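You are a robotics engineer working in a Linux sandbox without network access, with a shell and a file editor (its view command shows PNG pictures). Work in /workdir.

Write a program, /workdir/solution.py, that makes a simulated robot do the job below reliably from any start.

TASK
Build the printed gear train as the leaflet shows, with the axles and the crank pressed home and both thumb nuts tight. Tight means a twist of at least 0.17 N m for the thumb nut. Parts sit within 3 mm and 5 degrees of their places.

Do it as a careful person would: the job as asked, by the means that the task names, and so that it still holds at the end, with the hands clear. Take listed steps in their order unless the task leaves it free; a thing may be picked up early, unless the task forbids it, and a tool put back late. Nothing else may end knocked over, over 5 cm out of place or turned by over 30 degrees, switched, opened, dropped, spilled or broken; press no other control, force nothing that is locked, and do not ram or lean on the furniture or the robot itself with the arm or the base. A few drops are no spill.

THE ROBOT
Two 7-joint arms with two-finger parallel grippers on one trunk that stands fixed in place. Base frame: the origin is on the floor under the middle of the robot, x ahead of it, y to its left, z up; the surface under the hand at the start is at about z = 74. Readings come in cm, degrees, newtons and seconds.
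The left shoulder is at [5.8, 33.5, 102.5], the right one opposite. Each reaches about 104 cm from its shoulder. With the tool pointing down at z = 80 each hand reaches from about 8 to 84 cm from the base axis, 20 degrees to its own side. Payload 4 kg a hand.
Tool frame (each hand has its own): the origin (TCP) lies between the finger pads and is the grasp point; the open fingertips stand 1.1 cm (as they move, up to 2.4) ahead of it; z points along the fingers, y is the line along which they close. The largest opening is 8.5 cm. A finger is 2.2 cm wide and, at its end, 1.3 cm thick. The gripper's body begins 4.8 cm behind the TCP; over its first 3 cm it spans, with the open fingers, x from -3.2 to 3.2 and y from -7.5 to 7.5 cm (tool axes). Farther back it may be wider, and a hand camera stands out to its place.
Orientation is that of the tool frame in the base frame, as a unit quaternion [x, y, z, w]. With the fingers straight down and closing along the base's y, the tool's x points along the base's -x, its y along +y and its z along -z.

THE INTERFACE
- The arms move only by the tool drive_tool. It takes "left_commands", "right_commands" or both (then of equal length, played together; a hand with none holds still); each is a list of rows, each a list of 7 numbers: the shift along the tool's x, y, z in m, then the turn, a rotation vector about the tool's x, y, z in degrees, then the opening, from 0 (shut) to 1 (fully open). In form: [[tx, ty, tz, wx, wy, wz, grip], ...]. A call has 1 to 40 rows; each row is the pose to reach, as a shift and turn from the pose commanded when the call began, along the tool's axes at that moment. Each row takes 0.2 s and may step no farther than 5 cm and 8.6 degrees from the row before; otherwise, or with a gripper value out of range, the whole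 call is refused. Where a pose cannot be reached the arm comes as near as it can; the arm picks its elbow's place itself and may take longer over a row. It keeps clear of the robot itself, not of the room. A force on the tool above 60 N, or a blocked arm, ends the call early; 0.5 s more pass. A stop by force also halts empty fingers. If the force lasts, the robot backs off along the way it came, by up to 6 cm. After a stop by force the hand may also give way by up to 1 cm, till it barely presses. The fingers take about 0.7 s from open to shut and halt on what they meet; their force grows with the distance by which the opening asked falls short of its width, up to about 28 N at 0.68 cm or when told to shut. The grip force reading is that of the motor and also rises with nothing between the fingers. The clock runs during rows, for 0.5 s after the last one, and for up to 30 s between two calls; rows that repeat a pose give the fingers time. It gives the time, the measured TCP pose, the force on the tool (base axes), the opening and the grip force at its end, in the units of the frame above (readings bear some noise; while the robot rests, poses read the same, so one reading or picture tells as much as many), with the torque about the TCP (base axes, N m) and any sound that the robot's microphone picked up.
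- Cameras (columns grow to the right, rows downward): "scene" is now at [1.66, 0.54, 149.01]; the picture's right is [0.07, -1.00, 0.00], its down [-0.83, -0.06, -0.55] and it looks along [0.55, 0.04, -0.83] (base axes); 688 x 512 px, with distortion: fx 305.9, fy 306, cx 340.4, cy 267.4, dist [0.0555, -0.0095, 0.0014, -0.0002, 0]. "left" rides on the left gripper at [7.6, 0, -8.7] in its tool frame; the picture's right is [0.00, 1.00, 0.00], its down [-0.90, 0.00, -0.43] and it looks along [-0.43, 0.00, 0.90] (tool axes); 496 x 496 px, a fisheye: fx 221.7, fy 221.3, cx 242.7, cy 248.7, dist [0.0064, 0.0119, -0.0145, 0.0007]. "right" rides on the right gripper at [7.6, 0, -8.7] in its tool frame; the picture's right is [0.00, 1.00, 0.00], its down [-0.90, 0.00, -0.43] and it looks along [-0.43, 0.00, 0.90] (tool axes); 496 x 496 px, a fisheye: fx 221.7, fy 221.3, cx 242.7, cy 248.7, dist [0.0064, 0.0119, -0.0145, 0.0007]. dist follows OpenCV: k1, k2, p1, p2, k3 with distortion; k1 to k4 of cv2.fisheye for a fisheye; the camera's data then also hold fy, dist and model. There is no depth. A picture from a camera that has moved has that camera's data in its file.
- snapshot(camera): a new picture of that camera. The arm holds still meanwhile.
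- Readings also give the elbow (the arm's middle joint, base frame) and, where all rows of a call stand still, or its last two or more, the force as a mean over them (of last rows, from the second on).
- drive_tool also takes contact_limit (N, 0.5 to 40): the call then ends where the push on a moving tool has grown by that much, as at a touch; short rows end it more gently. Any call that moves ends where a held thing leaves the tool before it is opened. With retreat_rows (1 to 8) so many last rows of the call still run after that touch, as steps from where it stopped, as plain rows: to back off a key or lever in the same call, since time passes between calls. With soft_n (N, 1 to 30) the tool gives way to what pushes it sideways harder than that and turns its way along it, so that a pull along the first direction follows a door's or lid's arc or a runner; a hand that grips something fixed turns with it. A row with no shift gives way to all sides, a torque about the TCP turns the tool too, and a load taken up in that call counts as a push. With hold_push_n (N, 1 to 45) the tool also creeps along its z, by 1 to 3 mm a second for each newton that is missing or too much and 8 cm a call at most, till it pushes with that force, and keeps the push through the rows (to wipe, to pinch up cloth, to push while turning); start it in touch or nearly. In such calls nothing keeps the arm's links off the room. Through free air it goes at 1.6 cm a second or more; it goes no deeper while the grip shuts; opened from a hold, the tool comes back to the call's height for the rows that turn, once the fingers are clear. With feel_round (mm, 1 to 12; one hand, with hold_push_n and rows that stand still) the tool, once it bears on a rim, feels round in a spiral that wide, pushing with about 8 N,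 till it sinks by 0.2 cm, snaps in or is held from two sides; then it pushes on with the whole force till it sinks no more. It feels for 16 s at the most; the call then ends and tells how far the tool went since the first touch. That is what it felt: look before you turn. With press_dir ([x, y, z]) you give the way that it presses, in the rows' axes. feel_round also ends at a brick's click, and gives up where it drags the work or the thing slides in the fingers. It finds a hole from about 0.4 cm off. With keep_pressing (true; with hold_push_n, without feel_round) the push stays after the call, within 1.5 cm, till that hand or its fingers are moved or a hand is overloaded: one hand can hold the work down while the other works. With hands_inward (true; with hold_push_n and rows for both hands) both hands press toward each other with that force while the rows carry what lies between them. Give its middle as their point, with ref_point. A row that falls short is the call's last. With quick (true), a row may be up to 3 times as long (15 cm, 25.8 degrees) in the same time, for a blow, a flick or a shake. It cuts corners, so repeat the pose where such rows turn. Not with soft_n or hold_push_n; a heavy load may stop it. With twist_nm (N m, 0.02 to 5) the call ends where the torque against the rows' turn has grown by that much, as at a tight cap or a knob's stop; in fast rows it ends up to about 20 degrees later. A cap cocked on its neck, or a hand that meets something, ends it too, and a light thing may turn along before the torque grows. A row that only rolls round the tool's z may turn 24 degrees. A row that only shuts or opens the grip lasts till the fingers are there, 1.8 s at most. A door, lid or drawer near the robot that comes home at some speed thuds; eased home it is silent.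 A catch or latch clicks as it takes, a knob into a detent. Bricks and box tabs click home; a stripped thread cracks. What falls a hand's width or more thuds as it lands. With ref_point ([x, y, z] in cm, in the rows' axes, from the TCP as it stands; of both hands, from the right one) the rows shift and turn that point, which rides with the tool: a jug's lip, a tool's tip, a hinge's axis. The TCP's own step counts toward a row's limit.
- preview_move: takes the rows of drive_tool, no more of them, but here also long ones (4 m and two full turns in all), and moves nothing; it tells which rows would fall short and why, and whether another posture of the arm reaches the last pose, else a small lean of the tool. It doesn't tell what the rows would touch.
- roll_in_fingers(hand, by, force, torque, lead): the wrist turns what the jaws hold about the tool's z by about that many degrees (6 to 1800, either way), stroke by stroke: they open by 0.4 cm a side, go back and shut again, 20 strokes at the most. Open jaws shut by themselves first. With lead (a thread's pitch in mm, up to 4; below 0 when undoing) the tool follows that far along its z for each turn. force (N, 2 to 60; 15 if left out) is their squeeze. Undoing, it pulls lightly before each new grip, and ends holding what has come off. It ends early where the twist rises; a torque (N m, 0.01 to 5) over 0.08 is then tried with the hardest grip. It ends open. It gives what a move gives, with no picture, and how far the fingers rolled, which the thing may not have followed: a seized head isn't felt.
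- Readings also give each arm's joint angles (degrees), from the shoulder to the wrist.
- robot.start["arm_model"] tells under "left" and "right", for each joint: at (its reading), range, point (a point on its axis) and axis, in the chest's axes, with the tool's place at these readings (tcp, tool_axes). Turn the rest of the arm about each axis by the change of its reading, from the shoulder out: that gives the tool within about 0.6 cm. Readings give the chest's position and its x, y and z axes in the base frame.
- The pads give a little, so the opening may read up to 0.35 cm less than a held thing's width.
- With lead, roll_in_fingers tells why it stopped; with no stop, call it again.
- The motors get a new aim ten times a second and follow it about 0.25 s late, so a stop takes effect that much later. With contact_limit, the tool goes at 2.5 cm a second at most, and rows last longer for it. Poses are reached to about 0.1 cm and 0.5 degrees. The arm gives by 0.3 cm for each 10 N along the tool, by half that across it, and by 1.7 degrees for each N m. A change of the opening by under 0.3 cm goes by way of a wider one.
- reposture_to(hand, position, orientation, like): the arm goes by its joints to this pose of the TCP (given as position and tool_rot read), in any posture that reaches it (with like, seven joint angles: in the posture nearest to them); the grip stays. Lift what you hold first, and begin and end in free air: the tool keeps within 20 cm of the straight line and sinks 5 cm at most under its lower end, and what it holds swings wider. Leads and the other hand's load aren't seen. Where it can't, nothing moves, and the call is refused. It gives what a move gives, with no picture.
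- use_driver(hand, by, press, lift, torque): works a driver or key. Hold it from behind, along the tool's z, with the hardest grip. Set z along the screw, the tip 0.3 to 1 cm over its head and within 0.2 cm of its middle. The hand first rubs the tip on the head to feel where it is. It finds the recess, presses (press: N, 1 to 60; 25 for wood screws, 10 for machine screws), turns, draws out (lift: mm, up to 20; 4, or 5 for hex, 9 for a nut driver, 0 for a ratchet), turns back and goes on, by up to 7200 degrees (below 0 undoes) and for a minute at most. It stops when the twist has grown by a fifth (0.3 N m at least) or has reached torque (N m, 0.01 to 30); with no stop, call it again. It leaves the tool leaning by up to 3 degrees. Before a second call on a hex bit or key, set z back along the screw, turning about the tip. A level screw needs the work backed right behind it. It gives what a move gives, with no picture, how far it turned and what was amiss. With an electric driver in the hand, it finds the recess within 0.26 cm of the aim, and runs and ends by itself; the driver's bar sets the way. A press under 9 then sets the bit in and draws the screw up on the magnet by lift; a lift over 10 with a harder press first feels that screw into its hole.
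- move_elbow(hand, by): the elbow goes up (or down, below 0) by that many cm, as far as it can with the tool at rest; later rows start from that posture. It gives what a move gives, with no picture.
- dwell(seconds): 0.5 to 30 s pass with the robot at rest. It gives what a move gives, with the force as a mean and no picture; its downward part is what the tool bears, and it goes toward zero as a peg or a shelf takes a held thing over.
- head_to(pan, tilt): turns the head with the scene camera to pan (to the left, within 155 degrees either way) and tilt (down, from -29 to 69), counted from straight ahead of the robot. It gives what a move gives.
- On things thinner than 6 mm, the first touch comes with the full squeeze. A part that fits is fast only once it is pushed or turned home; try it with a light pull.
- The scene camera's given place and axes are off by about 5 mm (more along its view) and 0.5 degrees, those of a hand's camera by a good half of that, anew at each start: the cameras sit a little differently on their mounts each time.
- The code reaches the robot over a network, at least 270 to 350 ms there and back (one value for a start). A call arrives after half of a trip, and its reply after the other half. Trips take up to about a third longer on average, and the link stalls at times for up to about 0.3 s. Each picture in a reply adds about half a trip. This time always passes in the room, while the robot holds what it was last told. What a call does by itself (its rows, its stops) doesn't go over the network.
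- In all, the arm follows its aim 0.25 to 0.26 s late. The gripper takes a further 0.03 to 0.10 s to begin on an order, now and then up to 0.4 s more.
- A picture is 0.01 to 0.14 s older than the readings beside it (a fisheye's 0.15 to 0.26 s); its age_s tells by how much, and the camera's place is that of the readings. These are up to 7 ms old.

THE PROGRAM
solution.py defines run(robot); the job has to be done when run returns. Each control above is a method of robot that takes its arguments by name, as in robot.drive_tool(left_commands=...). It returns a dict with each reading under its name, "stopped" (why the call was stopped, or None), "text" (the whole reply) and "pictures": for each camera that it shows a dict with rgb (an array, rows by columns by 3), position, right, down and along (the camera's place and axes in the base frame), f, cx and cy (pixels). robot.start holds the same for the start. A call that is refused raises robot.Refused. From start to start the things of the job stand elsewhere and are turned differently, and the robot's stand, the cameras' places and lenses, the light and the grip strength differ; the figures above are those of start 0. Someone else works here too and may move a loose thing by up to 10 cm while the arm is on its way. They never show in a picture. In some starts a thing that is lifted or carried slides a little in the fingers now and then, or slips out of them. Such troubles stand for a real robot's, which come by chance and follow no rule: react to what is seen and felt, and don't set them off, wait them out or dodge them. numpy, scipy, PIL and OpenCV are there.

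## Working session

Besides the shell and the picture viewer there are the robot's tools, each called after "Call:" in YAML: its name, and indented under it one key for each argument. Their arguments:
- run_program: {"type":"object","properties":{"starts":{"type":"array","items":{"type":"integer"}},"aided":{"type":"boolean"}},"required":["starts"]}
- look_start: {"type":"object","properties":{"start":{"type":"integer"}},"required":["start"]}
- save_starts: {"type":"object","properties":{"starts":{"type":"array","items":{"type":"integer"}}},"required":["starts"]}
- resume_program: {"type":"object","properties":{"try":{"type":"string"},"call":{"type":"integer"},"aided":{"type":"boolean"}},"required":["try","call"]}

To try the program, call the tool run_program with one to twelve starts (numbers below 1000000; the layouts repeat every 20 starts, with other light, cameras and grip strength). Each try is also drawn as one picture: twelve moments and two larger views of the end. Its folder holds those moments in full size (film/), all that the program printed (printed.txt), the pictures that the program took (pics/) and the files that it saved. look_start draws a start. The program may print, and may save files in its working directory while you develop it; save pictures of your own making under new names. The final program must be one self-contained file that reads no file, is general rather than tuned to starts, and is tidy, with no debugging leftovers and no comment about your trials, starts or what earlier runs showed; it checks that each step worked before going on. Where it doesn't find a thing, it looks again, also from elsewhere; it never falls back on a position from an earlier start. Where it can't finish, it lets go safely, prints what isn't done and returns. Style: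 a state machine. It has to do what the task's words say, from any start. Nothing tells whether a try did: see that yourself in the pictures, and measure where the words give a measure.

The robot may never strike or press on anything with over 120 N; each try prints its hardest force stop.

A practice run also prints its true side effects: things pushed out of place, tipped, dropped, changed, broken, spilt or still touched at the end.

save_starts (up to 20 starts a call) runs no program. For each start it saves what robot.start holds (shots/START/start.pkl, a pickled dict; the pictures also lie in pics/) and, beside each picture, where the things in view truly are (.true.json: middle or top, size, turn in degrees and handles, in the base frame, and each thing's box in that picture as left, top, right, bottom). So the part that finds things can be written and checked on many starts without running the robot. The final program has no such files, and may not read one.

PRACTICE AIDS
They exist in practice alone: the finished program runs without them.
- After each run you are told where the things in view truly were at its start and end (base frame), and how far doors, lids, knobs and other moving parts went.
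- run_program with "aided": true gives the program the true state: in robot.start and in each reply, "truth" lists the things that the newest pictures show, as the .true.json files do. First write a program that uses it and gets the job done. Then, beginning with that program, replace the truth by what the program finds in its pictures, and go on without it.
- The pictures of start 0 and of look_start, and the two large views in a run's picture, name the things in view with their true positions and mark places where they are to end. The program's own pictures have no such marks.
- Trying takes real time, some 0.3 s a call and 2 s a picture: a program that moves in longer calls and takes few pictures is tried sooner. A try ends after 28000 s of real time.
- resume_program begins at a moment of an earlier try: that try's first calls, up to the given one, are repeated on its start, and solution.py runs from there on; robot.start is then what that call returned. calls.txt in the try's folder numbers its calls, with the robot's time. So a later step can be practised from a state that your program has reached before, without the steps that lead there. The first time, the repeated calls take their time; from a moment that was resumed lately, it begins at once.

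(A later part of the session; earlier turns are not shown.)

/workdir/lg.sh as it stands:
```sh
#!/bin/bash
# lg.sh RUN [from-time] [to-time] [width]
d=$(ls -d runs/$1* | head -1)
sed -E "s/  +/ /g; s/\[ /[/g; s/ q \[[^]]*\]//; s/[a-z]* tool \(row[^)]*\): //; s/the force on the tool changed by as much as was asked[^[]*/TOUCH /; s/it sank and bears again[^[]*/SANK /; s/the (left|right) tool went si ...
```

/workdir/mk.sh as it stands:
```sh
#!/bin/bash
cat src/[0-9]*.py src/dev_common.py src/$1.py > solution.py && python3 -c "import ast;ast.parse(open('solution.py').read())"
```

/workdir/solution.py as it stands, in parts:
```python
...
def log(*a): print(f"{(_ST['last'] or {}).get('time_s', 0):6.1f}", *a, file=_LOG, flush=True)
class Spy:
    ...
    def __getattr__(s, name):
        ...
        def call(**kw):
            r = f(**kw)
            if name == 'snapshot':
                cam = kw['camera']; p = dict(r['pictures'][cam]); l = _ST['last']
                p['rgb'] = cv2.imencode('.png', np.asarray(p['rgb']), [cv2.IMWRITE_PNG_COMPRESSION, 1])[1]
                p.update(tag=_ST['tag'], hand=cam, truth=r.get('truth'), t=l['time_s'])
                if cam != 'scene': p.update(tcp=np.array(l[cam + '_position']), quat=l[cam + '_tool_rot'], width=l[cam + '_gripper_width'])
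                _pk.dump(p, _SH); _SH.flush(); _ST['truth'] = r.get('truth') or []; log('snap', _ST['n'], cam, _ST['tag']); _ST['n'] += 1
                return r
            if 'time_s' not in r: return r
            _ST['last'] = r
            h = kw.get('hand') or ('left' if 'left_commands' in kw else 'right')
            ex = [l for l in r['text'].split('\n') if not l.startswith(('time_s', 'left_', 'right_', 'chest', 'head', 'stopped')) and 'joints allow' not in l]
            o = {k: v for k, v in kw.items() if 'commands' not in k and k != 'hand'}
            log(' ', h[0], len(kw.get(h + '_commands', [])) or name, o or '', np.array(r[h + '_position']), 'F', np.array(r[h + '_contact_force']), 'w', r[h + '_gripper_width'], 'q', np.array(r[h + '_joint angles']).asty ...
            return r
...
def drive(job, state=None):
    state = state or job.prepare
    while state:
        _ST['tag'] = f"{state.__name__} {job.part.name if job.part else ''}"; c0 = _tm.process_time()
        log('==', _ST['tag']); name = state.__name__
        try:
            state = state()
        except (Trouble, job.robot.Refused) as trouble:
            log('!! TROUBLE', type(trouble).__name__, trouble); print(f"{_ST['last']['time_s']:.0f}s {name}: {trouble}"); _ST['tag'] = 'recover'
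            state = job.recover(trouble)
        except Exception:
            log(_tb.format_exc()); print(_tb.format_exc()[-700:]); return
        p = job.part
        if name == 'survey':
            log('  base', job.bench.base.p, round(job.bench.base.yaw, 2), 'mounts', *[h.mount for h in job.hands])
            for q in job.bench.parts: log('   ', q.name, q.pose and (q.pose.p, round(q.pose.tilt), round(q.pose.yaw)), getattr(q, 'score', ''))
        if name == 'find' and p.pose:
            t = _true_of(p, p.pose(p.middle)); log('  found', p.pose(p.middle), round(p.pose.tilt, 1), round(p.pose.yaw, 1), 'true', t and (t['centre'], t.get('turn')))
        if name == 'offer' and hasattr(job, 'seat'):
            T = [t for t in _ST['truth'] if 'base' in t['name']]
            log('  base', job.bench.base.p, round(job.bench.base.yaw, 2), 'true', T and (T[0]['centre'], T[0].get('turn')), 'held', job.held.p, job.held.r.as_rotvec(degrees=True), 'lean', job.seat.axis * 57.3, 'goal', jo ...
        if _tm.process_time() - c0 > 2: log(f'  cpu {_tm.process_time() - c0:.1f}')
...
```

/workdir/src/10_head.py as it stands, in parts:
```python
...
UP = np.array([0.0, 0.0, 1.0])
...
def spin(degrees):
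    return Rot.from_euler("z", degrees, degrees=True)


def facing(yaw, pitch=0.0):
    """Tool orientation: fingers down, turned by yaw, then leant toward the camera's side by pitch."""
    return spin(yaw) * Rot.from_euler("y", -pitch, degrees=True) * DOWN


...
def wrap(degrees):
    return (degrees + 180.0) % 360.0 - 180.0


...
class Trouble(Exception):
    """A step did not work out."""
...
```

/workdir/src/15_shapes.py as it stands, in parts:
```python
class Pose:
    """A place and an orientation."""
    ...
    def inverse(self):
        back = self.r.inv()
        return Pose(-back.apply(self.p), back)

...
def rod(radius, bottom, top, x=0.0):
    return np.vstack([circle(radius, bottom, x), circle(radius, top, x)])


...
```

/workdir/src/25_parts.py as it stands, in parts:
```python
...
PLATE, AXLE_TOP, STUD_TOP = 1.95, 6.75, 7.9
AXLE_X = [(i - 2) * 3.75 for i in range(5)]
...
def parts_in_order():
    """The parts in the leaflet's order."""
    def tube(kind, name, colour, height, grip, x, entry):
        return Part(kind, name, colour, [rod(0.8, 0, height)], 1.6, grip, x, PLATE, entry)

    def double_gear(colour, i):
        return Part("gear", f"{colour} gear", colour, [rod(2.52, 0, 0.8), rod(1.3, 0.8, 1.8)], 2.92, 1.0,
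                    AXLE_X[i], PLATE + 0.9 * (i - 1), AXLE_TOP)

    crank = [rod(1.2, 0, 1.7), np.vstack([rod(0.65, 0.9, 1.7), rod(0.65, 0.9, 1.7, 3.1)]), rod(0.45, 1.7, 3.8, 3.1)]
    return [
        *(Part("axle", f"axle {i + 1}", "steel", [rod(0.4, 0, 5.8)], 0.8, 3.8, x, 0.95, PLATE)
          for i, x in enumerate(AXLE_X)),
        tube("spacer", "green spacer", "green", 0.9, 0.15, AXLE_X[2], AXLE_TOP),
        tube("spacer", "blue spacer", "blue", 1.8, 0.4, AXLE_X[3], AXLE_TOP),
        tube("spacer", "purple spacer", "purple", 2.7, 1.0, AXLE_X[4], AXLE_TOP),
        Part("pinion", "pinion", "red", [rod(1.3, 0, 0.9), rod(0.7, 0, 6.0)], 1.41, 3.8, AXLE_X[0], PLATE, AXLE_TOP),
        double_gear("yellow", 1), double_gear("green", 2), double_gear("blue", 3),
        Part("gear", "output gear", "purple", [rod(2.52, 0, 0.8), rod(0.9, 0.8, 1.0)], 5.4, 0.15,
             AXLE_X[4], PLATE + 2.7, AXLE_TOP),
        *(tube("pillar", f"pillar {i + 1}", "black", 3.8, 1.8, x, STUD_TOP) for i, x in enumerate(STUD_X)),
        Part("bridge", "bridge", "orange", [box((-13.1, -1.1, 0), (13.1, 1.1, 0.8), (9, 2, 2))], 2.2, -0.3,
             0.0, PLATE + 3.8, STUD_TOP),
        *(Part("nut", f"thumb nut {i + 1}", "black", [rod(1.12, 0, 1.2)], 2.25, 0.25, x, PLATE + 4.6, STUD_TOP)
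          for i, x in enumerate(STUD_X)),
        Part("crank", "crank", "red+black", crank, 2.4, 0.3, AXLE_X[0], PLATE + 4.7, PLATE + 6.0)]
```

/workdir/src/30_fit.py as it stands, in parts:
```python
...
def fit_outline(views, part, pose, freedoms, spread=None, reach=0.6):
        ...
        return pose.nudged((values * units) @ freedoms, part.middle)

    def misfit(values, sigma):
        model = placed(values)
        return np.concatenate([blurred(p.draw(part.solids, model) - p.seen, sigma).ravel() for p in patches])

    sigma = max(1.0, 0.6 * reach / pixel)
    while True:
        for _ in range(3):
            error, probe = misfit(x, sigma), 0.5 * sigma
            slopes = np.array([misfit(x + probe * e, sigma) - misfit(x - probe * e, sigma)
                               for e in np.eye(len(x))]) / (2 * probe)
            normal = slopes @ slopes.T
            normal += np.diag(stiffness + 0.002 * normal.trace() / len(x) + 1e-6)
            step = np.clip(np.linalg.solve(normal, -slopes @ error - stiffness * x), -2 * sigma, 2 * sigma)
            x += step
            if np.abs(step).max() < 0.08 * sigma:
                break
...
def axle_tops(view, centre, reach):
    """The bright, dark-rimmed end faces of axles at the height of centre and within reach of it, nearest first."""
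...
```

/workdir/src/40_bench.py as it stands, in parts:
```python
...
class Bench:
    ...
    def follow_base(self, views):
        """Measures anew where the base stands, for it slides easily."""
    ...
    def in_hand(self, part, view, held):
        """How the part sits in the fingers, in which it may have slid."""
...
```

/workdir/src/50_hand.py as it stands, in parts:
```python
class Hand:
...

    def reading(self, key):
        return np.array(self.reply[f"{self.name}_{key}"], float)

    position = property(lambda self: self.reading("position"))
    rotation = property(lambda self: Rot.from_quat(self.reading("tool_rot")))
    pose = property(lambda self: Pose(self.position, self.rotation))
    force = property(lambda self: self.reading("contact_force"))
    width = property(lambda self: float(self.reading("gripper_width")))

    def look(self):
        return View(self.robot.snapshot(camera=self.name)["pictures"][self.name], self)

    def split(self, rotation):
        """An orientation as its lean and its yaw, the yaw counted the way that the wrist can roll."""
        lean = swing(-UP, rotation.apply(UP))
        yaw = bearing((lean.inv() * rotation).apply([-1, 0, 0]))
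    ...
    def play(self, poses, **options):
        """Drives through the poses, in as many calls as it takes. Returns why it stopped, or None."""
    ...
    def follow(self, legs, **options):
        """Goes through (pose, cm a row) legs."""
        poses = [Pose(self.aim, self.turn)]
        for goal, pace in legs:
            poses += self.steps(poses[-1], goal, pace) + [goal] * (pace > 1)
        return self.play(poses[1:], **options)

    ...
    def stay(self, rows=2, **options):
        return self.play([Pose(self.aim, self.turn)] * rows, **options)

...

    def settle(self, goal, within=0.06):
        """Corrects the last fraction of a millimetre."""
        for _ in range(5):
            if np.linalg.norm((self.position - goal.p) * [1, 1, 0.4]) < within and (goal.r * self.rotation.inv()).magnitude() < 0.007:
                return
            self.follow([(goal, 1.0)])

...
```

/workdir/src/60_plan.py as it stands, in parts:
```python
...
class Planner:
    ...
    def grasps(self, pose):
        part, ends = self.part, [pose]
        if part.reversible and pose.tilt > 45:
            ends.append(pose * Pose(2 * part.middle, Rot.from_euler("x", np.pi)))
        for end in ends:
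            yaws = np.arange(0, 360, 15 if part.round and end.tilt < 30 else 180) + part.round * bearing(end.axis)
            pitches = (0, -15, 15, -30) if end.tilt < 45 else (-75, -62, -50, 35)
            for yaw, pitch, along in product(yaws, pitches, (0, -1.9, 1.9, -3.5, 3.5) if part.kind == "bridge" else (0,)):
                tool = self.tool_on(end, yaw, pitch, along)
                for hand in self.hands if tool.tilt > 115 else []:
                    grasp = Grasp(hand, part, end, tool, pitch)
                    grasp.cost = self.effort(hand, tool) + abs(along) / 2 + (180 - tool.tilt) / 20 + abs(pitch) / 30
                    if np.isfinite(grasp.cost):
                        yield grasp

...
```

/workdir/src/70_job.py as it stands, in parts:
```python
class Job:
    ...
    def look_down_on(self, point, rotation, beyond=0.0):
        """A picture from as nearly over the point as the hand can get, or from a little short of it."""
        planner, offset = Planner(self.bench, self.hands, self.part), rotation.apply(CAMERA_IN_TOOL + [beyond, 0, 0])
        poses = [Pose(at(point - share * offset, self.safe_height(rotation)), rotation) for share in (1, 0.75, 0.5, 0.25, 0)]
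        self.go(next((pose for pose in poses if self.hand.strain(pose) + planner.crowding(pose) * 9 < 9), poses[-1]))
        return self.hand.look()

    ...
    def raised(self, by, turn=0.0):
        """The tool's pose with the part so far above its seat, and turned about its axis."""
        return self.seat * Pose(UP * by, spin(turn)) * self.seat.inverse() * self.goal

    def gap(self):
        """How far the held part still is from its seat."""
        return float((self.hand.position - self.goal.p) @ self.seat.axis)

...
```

View /workdir/v/a.png

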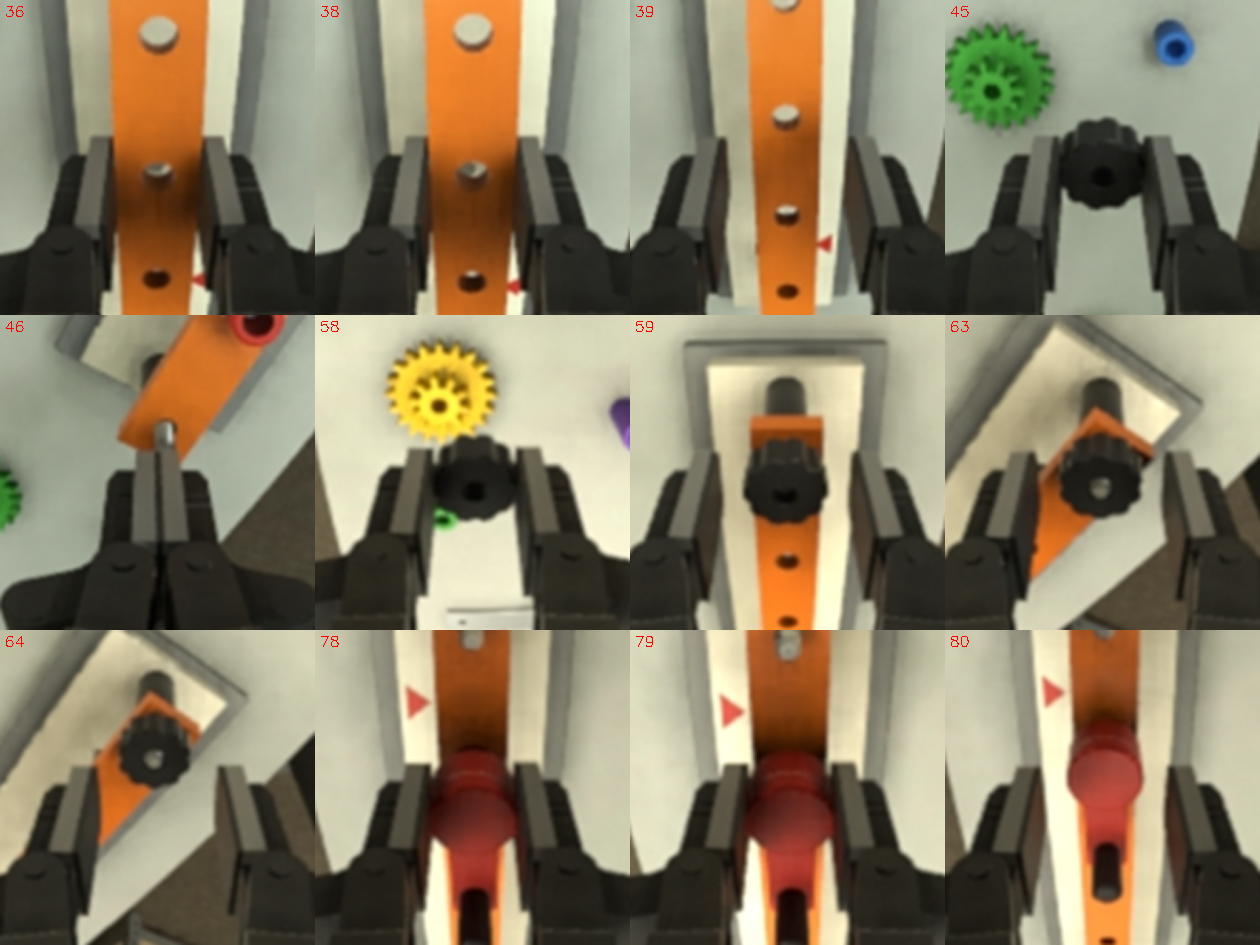

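View /workdir/v/b.png

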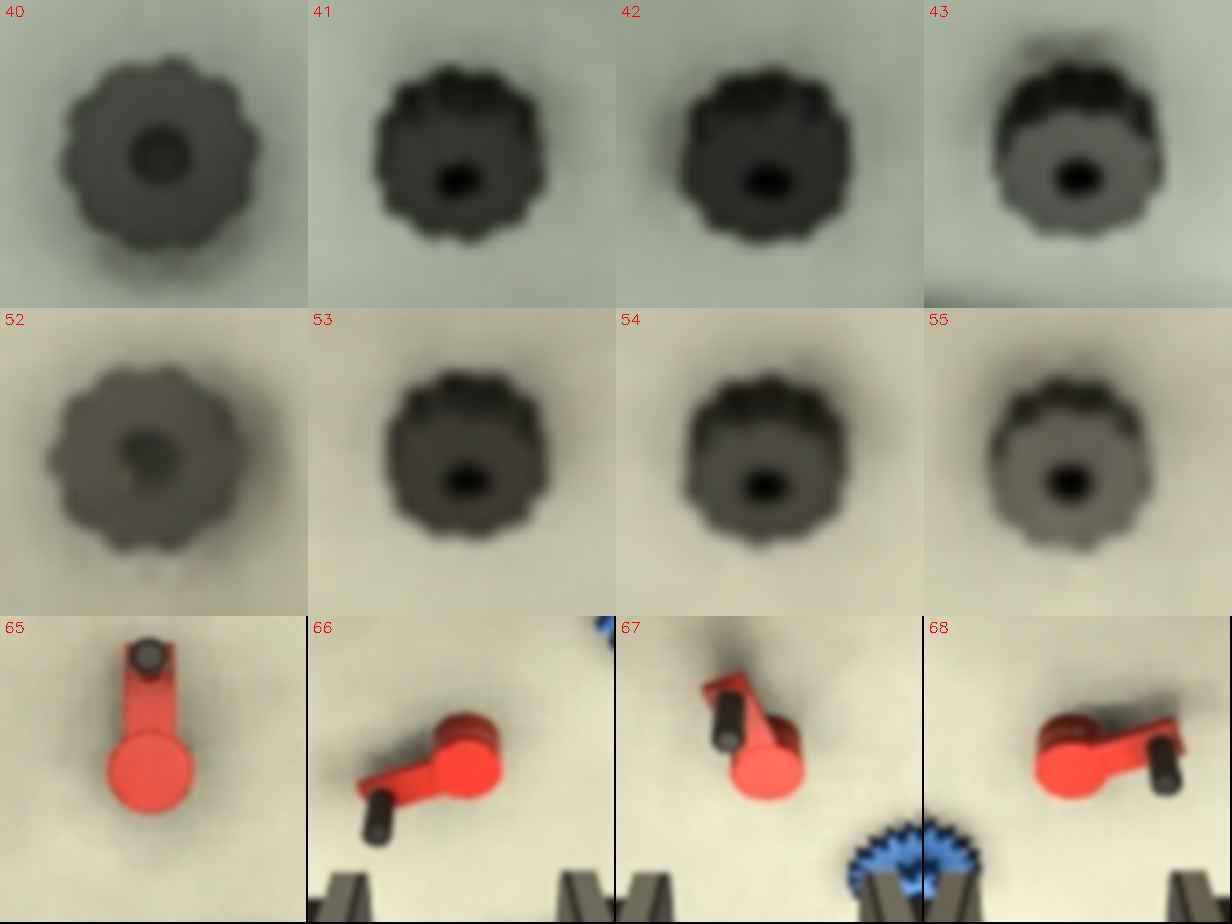

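```bash
cd /workdir && python3 - <<'EOF'
import re
s=open('src/dev_common.py').read()
s=s.replace("""'F', np.array(r[h + '_contact_force']), 'w',""","""'F', np.array(r[h + '_contact_force']), 'M', np.array(r[h + '_moment']), 'w',""")
s=s.replace("if 'commands' not in k and k != 'hand'}","if 'commands' not in k and k not in ('hand', 'position', 'orientation', 'like')}")
s=s.replace("*[h.mount for h in job.hands])","*[h.mount.round(3).tolist().__repr__().replace(',', '') for h in job.hands], job.hands[0].bias)")
open('src/dev_common.py','w').write(s)
s=open('src/25_parts.py').read()
s=s.replace("[rod(0.4, 0, 5.8)], 0.8, 3.8, x","[rod(0.4, 0, 5.8)], 0.8, 1.5, x").replace("(9, 2, 2))], 2.2, -0.3,","(9, 2, 2))], 2.2, -0.15,")
open('src/25_parts.py','w').write(s)
s=open('src/50_hand.py').read()
s=s.replace("def settle(self, goal, within=0.06):","def settle(self, goal, within=0.1):").replace("for _ in range(5):\n            if np.linalg.norm((self","for _ in range(3):\n            if np.linalg.norm((self")
s=s.replace("""    width = property""","""    moment = property(lambda self: self.reading("moment"))
    width = property""")
open('src/50_hand.py','w').write(s)
s=open('src/60_plan.py').read()
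s=s.replace("(0, -1.9, 1.9, -3.5, 3.5) if","(0, -1.9, 1.9) if")
open('src/60_plan.py','w').write(s)
EOF
cat > src/dev_bridge.py <<'EOF'
class J(Job):
    def choose(self):
        part = next((p for p in self.bench.parts if not p.fitted and p.kind in ('axle', 'pinion', 'pillar', 'bridge')), None)
        if part is not self.part:
            if part and part.kind in ('pinion', 'bridge'): self.tops()
            self.part, self.tried = part, []
        return self.find if part else None
    def tops(self):
        b = self.bench; s = self.hand.side
        rot = facing(b.base.yaw + (180 if s * wrap(b.base.yaw + 180) > 0 else 0))
        for x in (-5.6, 0, 5.6):
            v = self.look_down_on(b.base([x, 0, 0]), rot, 3.0); b.follow_base([v]); out = []
            for ax in AXLE_X:
                t = axle_tops(v, b.base([ax, 0, AXLE_TOP]), 0.6)
                out.append((b.base.inverse()(t[0]) - [ax, 0, 0])[:2] if t else None)
            log('TOPS', x, *out)
    def fit_axle(self):
        hand = self.hand
        hand.follow([(self.raised(self.drop - 0.4), 0.1)], contact_limit=3)
        log('in hole frame', (self.seat.inverse() * hand.pose * self.held).p, (hand.pose * self.held).axis * 57.3)
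        if self.part.name[-1] in '24':
            hand.stay(4, hold_push_n=6, feel_round=4); log('gap', self.gap())
            hand.aim = hand.aim + 0.1 * UP
            hand.follow([(self.raised(self.gap()), 0.5)]); hand.stay(8, hold_push_n=17)
        else:
            hand.stay(4, hold_push_n=17, feel_round=4)
        log('gap', self.gap(), 'in hole frame', (self.seat.inverse() * hand.pose * self.held).p, (hand.pose * self.held).axis * 57.3)
        if self.gap() > 0.3: raise Trouble('axle out')
        return self.check
    def spiral(self, top, bottom, radius, rows=40, yaw=0.0):
        poses = []
        for k in range(rows):
            t = (k + 1) / rows; r = radius * min(1.0, 1.15 * t, 8 * (1 - t)); a = 2 * np.pi * k / 8
            poses.append(self.seat * Pose([r * np.cos(a), r * np.sin(a), top + (bottom - top) * t], spin(yaw * np.sin(0.37 * a) * (k < rows - 2))) * self.seat.inverse() * self.goal)
        self.hand.play(poses); self.hand.stay(3)
        self.state('spiral')
    def state(self, t):
        h = self.hand; m = self.seat.r.inv().apply(h.moment)
        log('S', t, 'gap', round(self.gap(), 2), 'F', self.seat.r.inv().apply(h.force), 'M', m)
        return abs(m[1]) < 0.08 and h.force[2] < 1.2
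    def fit_bridge(self):
        hand = self.hand; self.n = getattr(self, 'n', 0) + 1
        hand.stay(3); self.state('hover')
        hand.follow([(self.raised(self.drop - 0.4), 0.05)], contact_limit=2); self.state('touch')
        level = min(self.gap(), self.drop + 0.15)
        for k in range(3):
            self.spiral(level - 0.1 - 0.1 * k, level - 0.3 - 0.05 * k, 0.2 + 0.08 * k, yaw=0.3 * k)
            hand.follow([(self.raised(level - 0.45), 0.05)]); hand.stay(3)
            if self.state('probe'): break
        v = hand.look(); self.tell(v)
        hand.follow([(self.raised(-0.2), 0.08)], contact_limit=3); hand.stay(3); self.state('lowered')
        for k in range(2):
            if 0.3 < self.gap() < 1.15:
                g = self.gap(); self.spiral(g - 0.15 - 0.15 * k, g - 0.35 - 0.2 * k, 0.2)
                hand.follow([(self.raised(-0.2), 0.08)], contact_limit=3); hand.stay(3); self.state('lowered')
        v = hand.look(); self.tell(v)
        print('bridge trial', self.n, 'gap %.2f' % self.gap())
        if self.n >= 3: return self.check
        hand.follow([(self.raised(self.drop + 1), 0.2)], contact_limit=8)
        return self.offer
    def tell(self, v):
        held = self.bench.in_hand(self.part, v, self.held)
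        log('  bridge now', (self.seat.inverse() * v.tool * held).p, (self.seat.inverse() * v.tool * held).r.as_rotvec(degrees=True), [t['centre'] for t in _ST['truth'] if t['name'] in ('gear bridge', 'gear train base')])
    def recover(self, trouble):
        self.hand.look()
        return None
def run(robot):
    drive(J(Spy(robot)))
EOF
./mk.sh dev_bridge
```

```text
(no output)
```

Call:
run_program:
  starts: [0,2,3,5,7,9]
  aided: true

```text
start 0: the program ran to its end; ended at 540 s after 236 calls; force stops 0; side effects: none; picture: runs/015_start0/film.png
truly, at the start (base frame, cm): gear train base middle [42.8, 4.7, 77.9], turned -90.0 degrees; bridge pillar middle [64.8, 25.9, 75.9], turned -136.0 degrees; bridge pillar middle [50.4, 19.0, 75.9], turned 145.0 degrees; drive pinion middle [46.1, 36.4, 77.0], turned -116.0 degrees; double gear middle [41.1, -18.2, 74.9], turned 62.0 degrees; double gear middle [47.3, 27.4, 74.9], turned 69.0 degrees; gear spacer middle [40.8, -25.9, 74.4], turned 161.0 degrees; double gear middle [57.2, -28.8, 74.9], turned 100.0 degrees; gear spacer middle [39.3, 25.4, 74.9], turned 86.0 degrees; output gear middle [56.8, 27.5, 74.5], turned 66.0 degrees; gear spacer middle [50.4, -19.5, 75.3], turned 162.0 degrees; gear bridge middle [64.1, 3.6, 75.9], turned -91.0 degrees; steel axle middle [59.1, 16.7, 77.4], turned 89.0 degrees; steel axle middle [59.1, 13.1, 77.4], turned 89.0 degrees; steel axle middle [59.0, 9.5, 77.4], turned 89.0 degrees; steel axle middle [59.0, 5.9, 77.4], turned 89.0 degrees
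truly, at the end (base frame, cm): gear train base middle [42.8, 4.7, 77.9], turned -90.0 degrees; bridge pillar middle [42.8, -7.3, 77.9], turned -136.0 degrees; bridge pillar middle [42.7, 16.7, 77.9], turned 145.0 degrees; drive pinion middle [42.8, 12.2, 79.0], turned -129.0 degrees; double gear middle [41.1, -18.2, 74.9], turned 62.0 degrees; double gear middle [47.3, 27.4, 74.9], turned 69.0 degrees; gear spacer middle [40.8, -25.9, 74.4], turned 161.0 degrees; double gear middle [57.2, -28.8, 74.9], turned 100.0 degrees; gear spacer middle [39.3, 25.4, 74.9], turned 86.0 degrees; output gear middle [56.8, 27.5, 74.5], turned 66.0 degrees; gear spacer middle [50.4, -19.5, 75.3], turned 162.0 degrees; gear bridge middle [42.9, 4.8, 80.2], turned -90.0 degrees; steel axle middle [42.8, 8.5, 77.9], turned 89.0 degrees; steel axle middle [42.8, 4.7, 77.9], turned 90.0 degrees; steel axle middle [42.8, 1.0, 77.9], turned 90.0 degrees; steel axle middle [42.8, -2.8, 77.9], turned 75.0 degrees
bridge trial 1 gap 0.14
bridge trial 2 gap 0.15
bridge trial 3 gap 0.14

start 2: the program ran to its end; ended at 537 s after 231 calls; force stops 0; side effects: none; picture: runs/015_start2/film.png
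truly, at the start (base frame, cm): gear train base middle [41.1, -8.4, 77.9], turned -90.0 degrees; bridge pillar middle [36.2, -25.1, 75.9], turned 172.0 degrees; bridge pillar middle [62.6, -25.0, 75.9], turned -162.0 degrees; drive pinion middle [33.4, -7.4, 77.0], turned 96.0 degrees; double gear middle [32.9, -43.6, 74.9], turned -169.0 degrees; double gear middle [57.1, 12.3, 74.9], turned -66.0 degrees; gear spacer middle [53.5, -36.2, 74.4], turned 178.0 degrees; double gear middle [44.8, -33.4, 74.9], turned 166.0 degrees; gear spacer middle [31.8, -14.8, 74.9], turned 83.0 degrees; output gear middle [68.3, 9.1, 74.5], turned -169.0 degrees; gear spacer middle [43.4, -44.0, 75.3], turned -112.0 degrees; gear bridge middle [58.9, -12.0, 75.9], turned -90.0 degrees; steel axle middle [53.8, 1.0, 77.4], turned 90.0 degrees; steel axle middle [53.8, -2.6, 77.4], turned 90.0 degrees; steel axle middle [53.8, -6.2, 77.4], turned 90.0 degrees; steel axle middle [53.8, -9.8, 77.4], turned 90.0 degrees
truly, at the end (base frame, cm): gear train base middle [41.0, -8.4, 77.9], turned -90.0 degrees; bridge pillar middle [41.1, 3.6, 77.9], turned 172.0 degrees; bridge pillar middle [41.0, -20.4, 77.9], turned 123.0 degrees; drive pinion middle [41.0, -0.9, 79.0], turned 81.0 degrees; double gear middle [32.9, -43.6, 74.9], turned -169.0 degrees; double gear middle [57.1, 12.3, 74.9], turned -66.0 degrees; gear spacer middle [53.5, -36.2, 74.4], turned 178.0 degrees; double gear middle [44.8, -33.4, 74.9], turned 166.0 degrees; gear spacer middle [31.8, -14.8, 74.9], turned 83.0 degrees; output gear middle [68.3, 9.1, 74.5], turned -169.0 degrees; gear spacer middle [43.4, -44.0, 75.3], turned -112.0 degrees; gear bridge middle [41.0, -8.4, 80.2], turned -90.0 degrees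; steel axle middle [41.0, -0.9, 77.9], turned 75.0 degrees; steel axle middle [41.0, -4.7, 77.9], turned 75.0 degrees; steel axle middle [41.0, -8.4, 77.9], turned 75.0 degrees; steel axle middle [41.0, -12.2, 77.9], turned 90.0 degrees
bridge trial 1 gap 0.14
bridge trial 2 gap 0.19
bridge trial 3 gap 0.21

start 3: the program ran to its end; ended at 524 s after 236 calls; force stops 0; side effects: none; picture: runs/015_start3/film.png
truly, at the start (base frame, cm): gear train base middle [35.7, 9.1, 77.9], turned -89.0 degrees; bridge pillar middle [54.1, -14.5, 75.9], turned 173.0 degrees; bridge pillar middle [50.3, -11.3, 75.9], turned -137.0 degrees; drive pinion middle [44.2, 32.8, 77.0], turned 114.0 degrees; double gear middle [35.7, -16.9, 74.9], turned 51.0 degrees; double gear middle [33.6, 27.8, 74.9], turned 106.0 degrees; gear spacer middle [60.8, -20.4, 74.4], turned -76.0 degrees; double gear middle [34.1, -25.6, 74.9], turned 80.0 degrees; gear spacer middle [27.8, 13.5, 74.9], turned 1.0 degrees; output gear middle [41.9, 42.9, 74.5], turned -161.0 degrees; gear spacer middle [29.5, -14.3, 75.3], turned -98.0 degrees; gear bridge middle [54.4, 10.9, 75.9], turned -91.0 degrees; steel axle middle [49.5, 24.0, 77.4], turned 89.0 degrees; steel axle middle [49.4, 20.4, 77.4], turned 89.0 degrees; steel axle middle [49.4, 16.8, 77.4], turned 89.0 degrees; steel axle middle [49.4, 13.2, 77.4], turned 89.0 degrees
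truly, at the end (base frame, cm): gear train base middle [35.7, 9.1, 77.9], turned -89.0 degrees; bridge pillar middle [35.4, 21.0, 77.9], turned 174.0 degrees; bridge pillar middle [35.9, -2.9, 77.9], turned -136.0 degrees; drive pinion middle [35.6, 16.5, 79.0], turned 101.0 degrees; double gear middle [35.7, -16.9, 74.9], turned 51.0 degrees; double gear middle [33.6, 27.8, 74.9], turned 106.0 degrees; gear spacer middle [60.8, -20.4, 74.4], turned -76.0 degrees; double gear middle [34.1, -25.6, 74.9], turned 80.0 degrees; gear spacer middle [27.8, 13.5, 74.9], turned 1.0 degrees; output gear middle [41.9, 42.9, 74.5], turned -161.0 degrees; gear spacer middle [29.5, -14.3, 75.3], turned -98.0 degrees; gear bridge middle [35.7, 9.1, 80.2], turned -89.0 degrees; steel axle middle [35.6, 12.8, 77.9], turned 90.0 degrees; steel axle middle [35.7, 9.1, 77.9], turned 90.0 degrees; steel axle middle [35.8, 5.3, 77.9], turned 91.0 degrees; steel axle middle [35.9, 1.6, 77.9], turned 91.0 degrees
bridge trial 1 gap 0.28
bridge trial 2 gap 0.19
bridge trial 3 gap 0.23

start 5: the program ran to its end; ended at 545 s after 234 calls; force stops 0; side effects: none; picture: runs/015_start5/film.png
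truly, at the start (base frame, cm): gear train base middle [43.1, 5.9, 77.9], turned -98.0 degrees; bridge pillar middle [61.2, -19.4, 75.9], turned 176.0 degrees; bridge pillar middle [31.8, 5.3, 75.9], turned -109.0 degrees; drive pinion middle [64.1, 16.8, 77.0], turned 137.0 degrees; double gear middle [35.8, 24.9, 74.9], turned -177.0 degrees; double gear middle [51.0, 34.9, 74.9], turned -140.0 degrees; gear spacer middle [32.9, -11.6, 74.4], turned 57.0 degrees; double gear middle [53.8, -17.2, 74.9], turned -132.0 degrees; gear spacer middle [34.2, 32.1, 74.9], turned -141.0 degrees; output gear middle [59.6, 31.2, 74.5], turned -83.0 degrees; gear spacer middle [38.1, -17.4, 75.3], turned 2.0 degrees; gear bridge middle [58.9, 8.0, 75.9], turned -90.0 degrees; steel axle middle [53.8, 21.0, 77.4], turned 90.0 degrees; steel axle middle [53.8, 17.4, 77.4], turned 90.0 degrees; steel axle middle [53.8, 13.8, 77.4], turned 90.0 degrees; steel axle middle [53.8, 10.2, 77.4], turned 90.0 degrees
truly, at the end (base frame, cm): gear train base middle [43.1, 5.9, 77.9], turned -98.0 degrees; bridge pillar middle [44.8, 17.8, 77.9], turned 166.0 degrees; bridge pillar middle [41.5, -6.0, 77.9], turned -102.0 degrees; drive pinion middle [44.2, 13.3, 79.0], turned 141.0 degrees; double gear middle [35.8, 24.9, 74.9], turned -177.0 degrees; double gear middle [51.0, 34.9, 74.9], turned -140.0 degrees; gear spacer middle [32.9, -11.6, 74.4], turned 57.0 degrees; double gear middle [53.8, -17.2, 74.9], turned -132.0 degrees; gear spacer middle [34.2, 32.1, 74.9], turned -141.0 degrees; output gear middle [59.6, 31.2, 74.5], turned -83.0 degrees; gear spacer middle [38.1, -17.4, 75.3], turned 2.0 degrees; gear bridge middle [43.1, 5.9, 80.2], turned -98.0 degrees; steel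 axle middle [43.6, 9.6, 77.9], turned 82.0 degrees; steel axle middle [43.1, 5.9, 77.9], turned 81.0 degrees; steel axle middle [42.6, 2.2, 77.9], turned 86.0 degrees; steel axle middle [42.1, -1.5, 77.9], turned 97.0 degrees
bridge trial 1 gap 0.22
bridge trial 2 gap 0.22
bridge trial 3 gap 0.20

start 7: the program ran to its end; ended at 524 s after 236 calls; force stops 0; side effects: none; picture: runs/015_start7/film.png
truly, at the start (base frame, cm): gear train base middle [47.6, 1.3, 77.9], turned -83.0 degrees; bridge pillar middle [37.2, 1.9, 75.9], turned -24.0 degrees; bridge pillar middle [38.9, -9.3, 75.9], turned -114.0 degrees; drive pinion middle [58.2, 21.2, 77.0], turned 90.0 degrees; double gear middle [43.1, -20.0, 74.9], turned -37.0 degrees; double gear middle [42.3, 34.4, 74.9], turned -41.0 degrees; gear spacer middle [71.5, -31.7, 74.4], turned -26.0 degrees; double gear middle [54.5, -25.4, 74.9], turned -167.0 degrees; gear spacer middle [47.8, 18.1, 74.9], turned -107.0 degrees; output gear middle [43.9, 25.3, 74.5], turned 154.0 degrees; gear spacer middle [37.0, -5.4, 75.3], turned 177.0 degrees; gear bridge middle [63.4, -3.0, 75.9], turned -90.0 degrees; steel axle middle [58.2, 10.0, 77.4], turned 90.0 degrees; steel axle middle [58.3, 6.4, 77.4], turned 90.0 degrees; steel axle middle [58.3, 2.8, 77.4], turned 90.0 degrees; steel axle middle [58.3, -0.8, 77.4], turned 90.0 degrees
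truly, at the end (base frame, cm): gear train base middle [47.6, 1.3, 77.9], turned -83.0 degrees; bridge pillar middle [49.1, -10.6, 77.9], turned -32.0 degrees; bridge pillar middle [46.1, 13.2, 77.9], turned -107.0 degrees; drive pinion middle [46.7, 8.7, 79.0], turned 108.0 degrees; double gear middle [43.1, -20.0, 74.9], turned -37.0 degrees; double gear middle [42.3, 34.4, 74.9], turned -41.0 degrees; gear spacer middle [71.5, -31.7, 74.4], turned -26.0 degrees; double gear middle [54.5, -25.4, 74.9], turned -167.0 degrees; gear spacer middle [47.8, 18.1, 74.9], turned -107.0 degrees; output gear middle [43.9, 25.3, 74.5], turned 154.0 degrees; gear spacer middle [37.0, -5.4, 75.3], turned 177.0 degrees; gear bridge middle [47.6, 1.2, 80.2], turned -83.0 degrees; steel axle middle [46.7, 8.7, 77.9], turned 110.0 degrees; steel axle middle [47.1, 5.0, 77.9], turned 98.0 degrees; steel axle middle [47.6, 1.3, 77.9], turned 112.0 degrees; steel axle middle [48.0, -2.4, 77.9], turned 82.0 degrees
bridge trial 1 gap 0.21
bridge trial 2 gap 0.24
bridge trial 3 gap 0.26

start 9: the program ran to its end; ended at 532 s after 244 calls; force stops 0; side effects: none; picture: runs/015_start9/film.png
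truly, at the start (base frame, cm): gear train base middle [36.9, -1.4, 77.9], turned -91.0 degrees; bridge pillar middle [66.0, -9.5, 75.9], turned 26.0 degrees; bridge pillar middle [60.7, -28.2, 75.9], turned -94.0 degrees; drive pinion middle [36.3, 24.5, 77.0], turned -124.0 degrees; double gear middle [37.9, -25.8, 74.9], turned -59.0 degrees; double gear middle [39.1, 32.7, 74.9], turned 122.0 degrees; gear spacer middle [43.7, -34.0, 74.4], turned -58.0 degrees; double gear middle [50.3, -24.7, 74.9], turned -171.0 degrees; gear spacer middle [36.0, 17.5, 74.9], turned -168.0 degrees; output gear middle [57.7, 29.1, 74.5], turned -68.0 degrees; gear spacer middle [48.3, -34.2, 75.3], turned 125.0 degrees; gear bridge middle [59.2, -1.4, 75.9], turned -89.0 degrees; steel axle middle [53.9, 11.5, 77.4], turned 91.0 degrees; steel axle middle [54.0, 7.9, 77.4], turned 91.0 degrees; steel axle middle [54.0, 4.3, 77.4], turned 91.0 degrees; steel axle middle [54.1, 0.7, 77.4], turned 91.0 degrees
truly, at the end (base frame, cm): gear train base middle [36.9, -1.4, 77.9], turned -91.0 degrees; bridge pillar middle [37.2, 10.6, 77.9], turned 24.0 degrees; bridge pillar middle [36.6, -13.4, 77.9], turned -96.0 degrees; drive pinion middle [37.1, 6.1, 79.0], turned -110.0 degrees; double gear middle [37.9, -25.8, 74.9], turned -59.0 degrees; double gear middle [39.1, 32.7, 74.9], turned 122.0 degrees; gear spacer middle [43.7, -34.0, 74.4], turned -58.0 degrees; double gear middle [50.3, -24.7, 74.9], turned -171.0 degrees; gear spacer middle [36.0, 17.5, 74.9], turned -168.0 degrees; output gear middle [57.7, 29.1, 74.5], turned -68.0 degrees; gear spacer middle [48.3, -34.2, 75.3], turned 125.0 degrees; gear bridge middle [36.9, -1.4, 80.2], turned -91.0 degrees;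 steel axle middle [37.1, 6.1, 77.9], turned 103.0 degrees; steel axle middle [37.0, 2.3, 77.9], turned 92.0 degrees; steel axle middle [36.9, -1.4, 77.9], turned 104.0 degrees; steel axle middle [36.8, -5.2, 77.9], turned 75.0 degrees
bridge trial 1 gap 0.07
bridge trial 2 gap 0.06
bridge trial 3 gap 0.12
```

```bash
cd /workdir; for s in 0 2 3 5 7 9; do echo "--- $s"; ./lg.sh 015_start$s | grep "TOPS" | sed -n '2p;5p' ; ./lg.sh 015_start$s | grep " S " | grep -v hover | awk '{printf "%s %s F%s My%s; ", substr($3,1,2), $5, $9, $12} END {print ""}' | tr -d ']'; done; ./lg.sh 015_start0 | grep -A12 "== fit_axle axle [23]" | cut -c1-220 | head -30;  grep -h -i "snap'" runs/015*/log.txt | wc -l
```

```text
--- 0
 282.9 TOPS 0 None None [0.04 0.04] [-0.16 0.04] None
 389.6 TOPS 0 None [0.04 -0. ] [-0. -0.] [-0.08 0. ] None
to 1.71 F-1. My[0.02; sp 1.4 F0. My[0.02; pr 1.26 F-0.7 My0.; lo 1.05 F0.3 My0.08; sp 0.77 F-1.1 My-0.01; lo 0.14 F-0.1 My-0.02; to 2.15 F0.3 My0.01; sp 1.77 F0.2 My0.03; pr 1.73 F-0.3 My0.; lo 1.0 F0. My[0.; sp 0.66 F-0.2 My-0.02; lo 0.15 F0.6 My0.06; to 1.8 F-2. My[-0.; sp 1.49 F0.3 My0.03; pr 1.35 F-0.3 My-0.03; lo 0.14 F0.4 My-0.02; 
--- 2
 292.9 TOPS 0 None None [0.12 0. ] [-0.04 -0. ] None
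 392.2 TOPS 0 None None [0.08 0. ] [-0.04 -0. ] None
to 1.69 F-0.5 My-0.05; sp 1.44 F-0.2 My-0.06; pr 1.25 F0.4 My[0.06; lo 1.05 F-0.5 My-0.01; sp 0.77 F0.1 My[0.1; lo 0.14 F0.6 My-0.05; to 1.8 F-0.8 My-0.03; sp 1.5 F-0.5 My-0.01; pr 1.39 F-0.7 My0.03; lo 0.98 F0.9 My-0.14; sp 0.69 F-0.4 My[0.; lo 0.19 F1.1 My-0.15; to 1.76 F-0.3 My0.; sp 1.45 F-0.1 My-0.04; pr 1.27 F-0.5 My0.01; lo 0.21 F-0.5 My-0.01; 
--- 3
 273.7 TOPS 0 None [0.08 -0.04] [0. 0.04] [-0. -0.] None
 376.1 TOPS 0 None None [0.04 0.04] [0. 0.04] None
to 2.04 F-1.4 My[-0.05; sp 1.67 F-0.4 My[-0.; pr 1.56 F-0.7 My[0.01; lo 1.0 F-0.8 My[-0.01; sp 0.68 F-0.5 My[-0.06; lo 0.28 F0.2 My[0.03; to 1.85 F-0.3 My[-0.01; sp 1.65 F0.8 My[0.03; pr 1.4 F-0.5 My[0.01; lo 0.19 F1.5 My[0.02; to 1.85 F0. My[-0.03; sp 1.6 F-0.4 My[-0.01; pr 1.34 F-0.3 My[0.01; lo 1.08 F-0.6 My[-0.; sp 0.72 F-0.2 My[-0.01; lo 0.23 F-0.2 My[-0.01; 
--- 5
 281.2 TOPS 0 None [0.04 0.01] [-0.04 -0.01] [0.16 0.02] None
 414.1 TOPS 0 None [0.08 0.01] [0. -0.] [0.12 0.02] None
to 2.51 F0.7 My[0.01; sp 1.93 F-0.5 My[-0.01; pr 1.92 F-0.6 My[-0.01; lo 0.22 F0.5 My[-0.03; to 2.42 F-0.3 My[0.01; sp 2.06 F0.6 My[0.03; pr 1.98 F-0.4 My[0.03; lo 1.11 F-0.2 My[0.02; sp 0.82 F-0.1 My[0.02; lo 0.22 F0.6 My[-0.03; to 2.04 F-1. My[-0.01; sp 1.75 F0.1 My[-0.01; pr 1.64 F-0.8 My[0.01; lo 0.2 F0.1 My[0.03; 
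--- 7
 274.2 TOPS 0 None None [0.08 -0.01] [-0.04 0. ] [-0.08 -0.03]
 393.5 TOPS 0 None None [0.04 -0. ] [-0.04 0. ] [-0.08 0.01]
to 1.81 F-1.3 My[0.01; sp 1.47 F-1.3 My[0.02; pr 1.32 F0.2 My[0.04; lo 0.37 F1.1 My[-0.01; sp 0.21 F5. My[-0.08; lo 0.21 F6.3 My[-0.08; to 1.75 F-0.6 My[-0.; sp 1.38 F0.2 My[-0.04; pr 1.38 F-0.1 My[-0.01; lo 0.24 F1. My[0.01; to 1.74 F-0.8 My[-0.02; sp 1.34 F0.4 My[-0.01; pr 1.34 F-0.9 My[-0.; lo 0.26 F0.6 My[-0.02; 
--- 9
 269.3 TOPS 0 None None [0.08 0. ] [0. -0.] None
 392.1 TOPS 0 None [0.04 0.04] [0.08 0. ] [-0.04 -0. ] None
to 2.31 F0.8 My[0.02; sp 2.06 F0. My[0.09; pr 1.85 F-1.5 My[0.02; lo 0.07 F-0.9 My[0.04; to 1.8 F-0.4 My[-0.01; sp 1.48 F0.2 My[0.01; pr 1.39 F-0.7 My[-0.; lo 0.86 F-1.3 My[-0.01; sp 0.61 F-0.5 My[-0.02; lo 0.06 F-0.2 My[-0.; to 1.68 F-0.6 My-0.; sp 1.46 F0.3 My[-0.02; pr 1.25 F-0.8 My[-0.02; lo 0.12 F1.2 My[0.01; 
 154.8 == fit_axle axle 2
 157.5 l 10 {cl: 3} [42.79 8.42 79.73] F [0.4 -1. 0.1] M [-0.08 -0.01 -0.01] w 0.77 stopped in row 9 (left hand): TOUCH 
 157.5 in hole frame [0. -0.05 0.81] [0.16 -0. 57.3 ]
 165.1 l 4 {push: 6, feel: 4} [42.73 8.34 79.43] F [0.3 -0.6 0.3] M [0.02 0. -0.02] w 0.77 stopped in row 4 (left hand): SANK ['[-0.07, -0.07, -0.11]']
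 165.1 gap 0.5099994554042837
 166.2 l 1 [42.78 8.39 79.44] F [-1.2 0.2 2.5] M [-0.02 0.04 0.01] w 0.77 
 168.7 l 8 {push: 17} [42.81 8.39 78.98] F [-5. 2. 15.4] M [0.11 0.2 0.01] w 0.77 ['heard: snap']
 168.7 gap 0.059999455404280866 in hole frame [0.03 -0.02 0.06] [0.08 -0.08 57.3 ]
 168.7 == check axle 2
 170.6 l 2 [42.8 8.4 78.99] F [-0.4 -0.5 0.2] M [-0.01 0. -0.03] w 1.88 
 172.7 l 6 [42.79 8.43 85.58] F [0. 0.2 -0.1] M [-0.01 0.04 -0.04] w 1.88 
 172.7 == choose axle 2
 172.7 == find axle 3
--
 192.4 == fit_axle axle 3
 194.7 l 9 {cl: 3} [42.89 4.61 79.92] F [0.1 0. 0. ] M [-0.01 -0.02 0.01] w 0.8 stopped in row 7 (left hand): TOUCH 
 194.7 in hole frame [0.12 0.06 1.02] [-0.24 0.08 57.3 ]
 197.7 l 4 {push: 17, feel: 4} [42.8 4.68 78.92] F [0.7 0.8 -0.3] M [0.01 0.01 0.02] w 0.8 stopped in row 4 (left hand): SANK ['[-0.06, 0.02, -0.92]', 'heard: snap']
 197.7 gap 0.020137969448427384 in hole frame [-0.02 -0.04 0.02] [-0.08 -0.89 57.29]
 197.7 == check axle 3
 199.2 l 2 [42.8 4.68 78.92] F [0. 0.4 -0.2] M [-0.01 0. 0.01] w 1.89 
 201.2 l 6 [42.83 4.73 85.74] F [0.3 0. -0.5] M [0. 0.03 -0.01] w 1.89 
 201.2 == choose axle 3
 201.2 == find axle 4
 203.6 l 6 [59.08 14.82 85.77] F [-0.1 1.1 -0.1] M [0.04 -0.01 -0.02] w 2.14 
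 203.6 snap 24 left find axle 4
 203.6 found [59.04 5.89 77.4 ] 0.0 0.0 true ([59.0, 5.9, 77.4], None)
30
```

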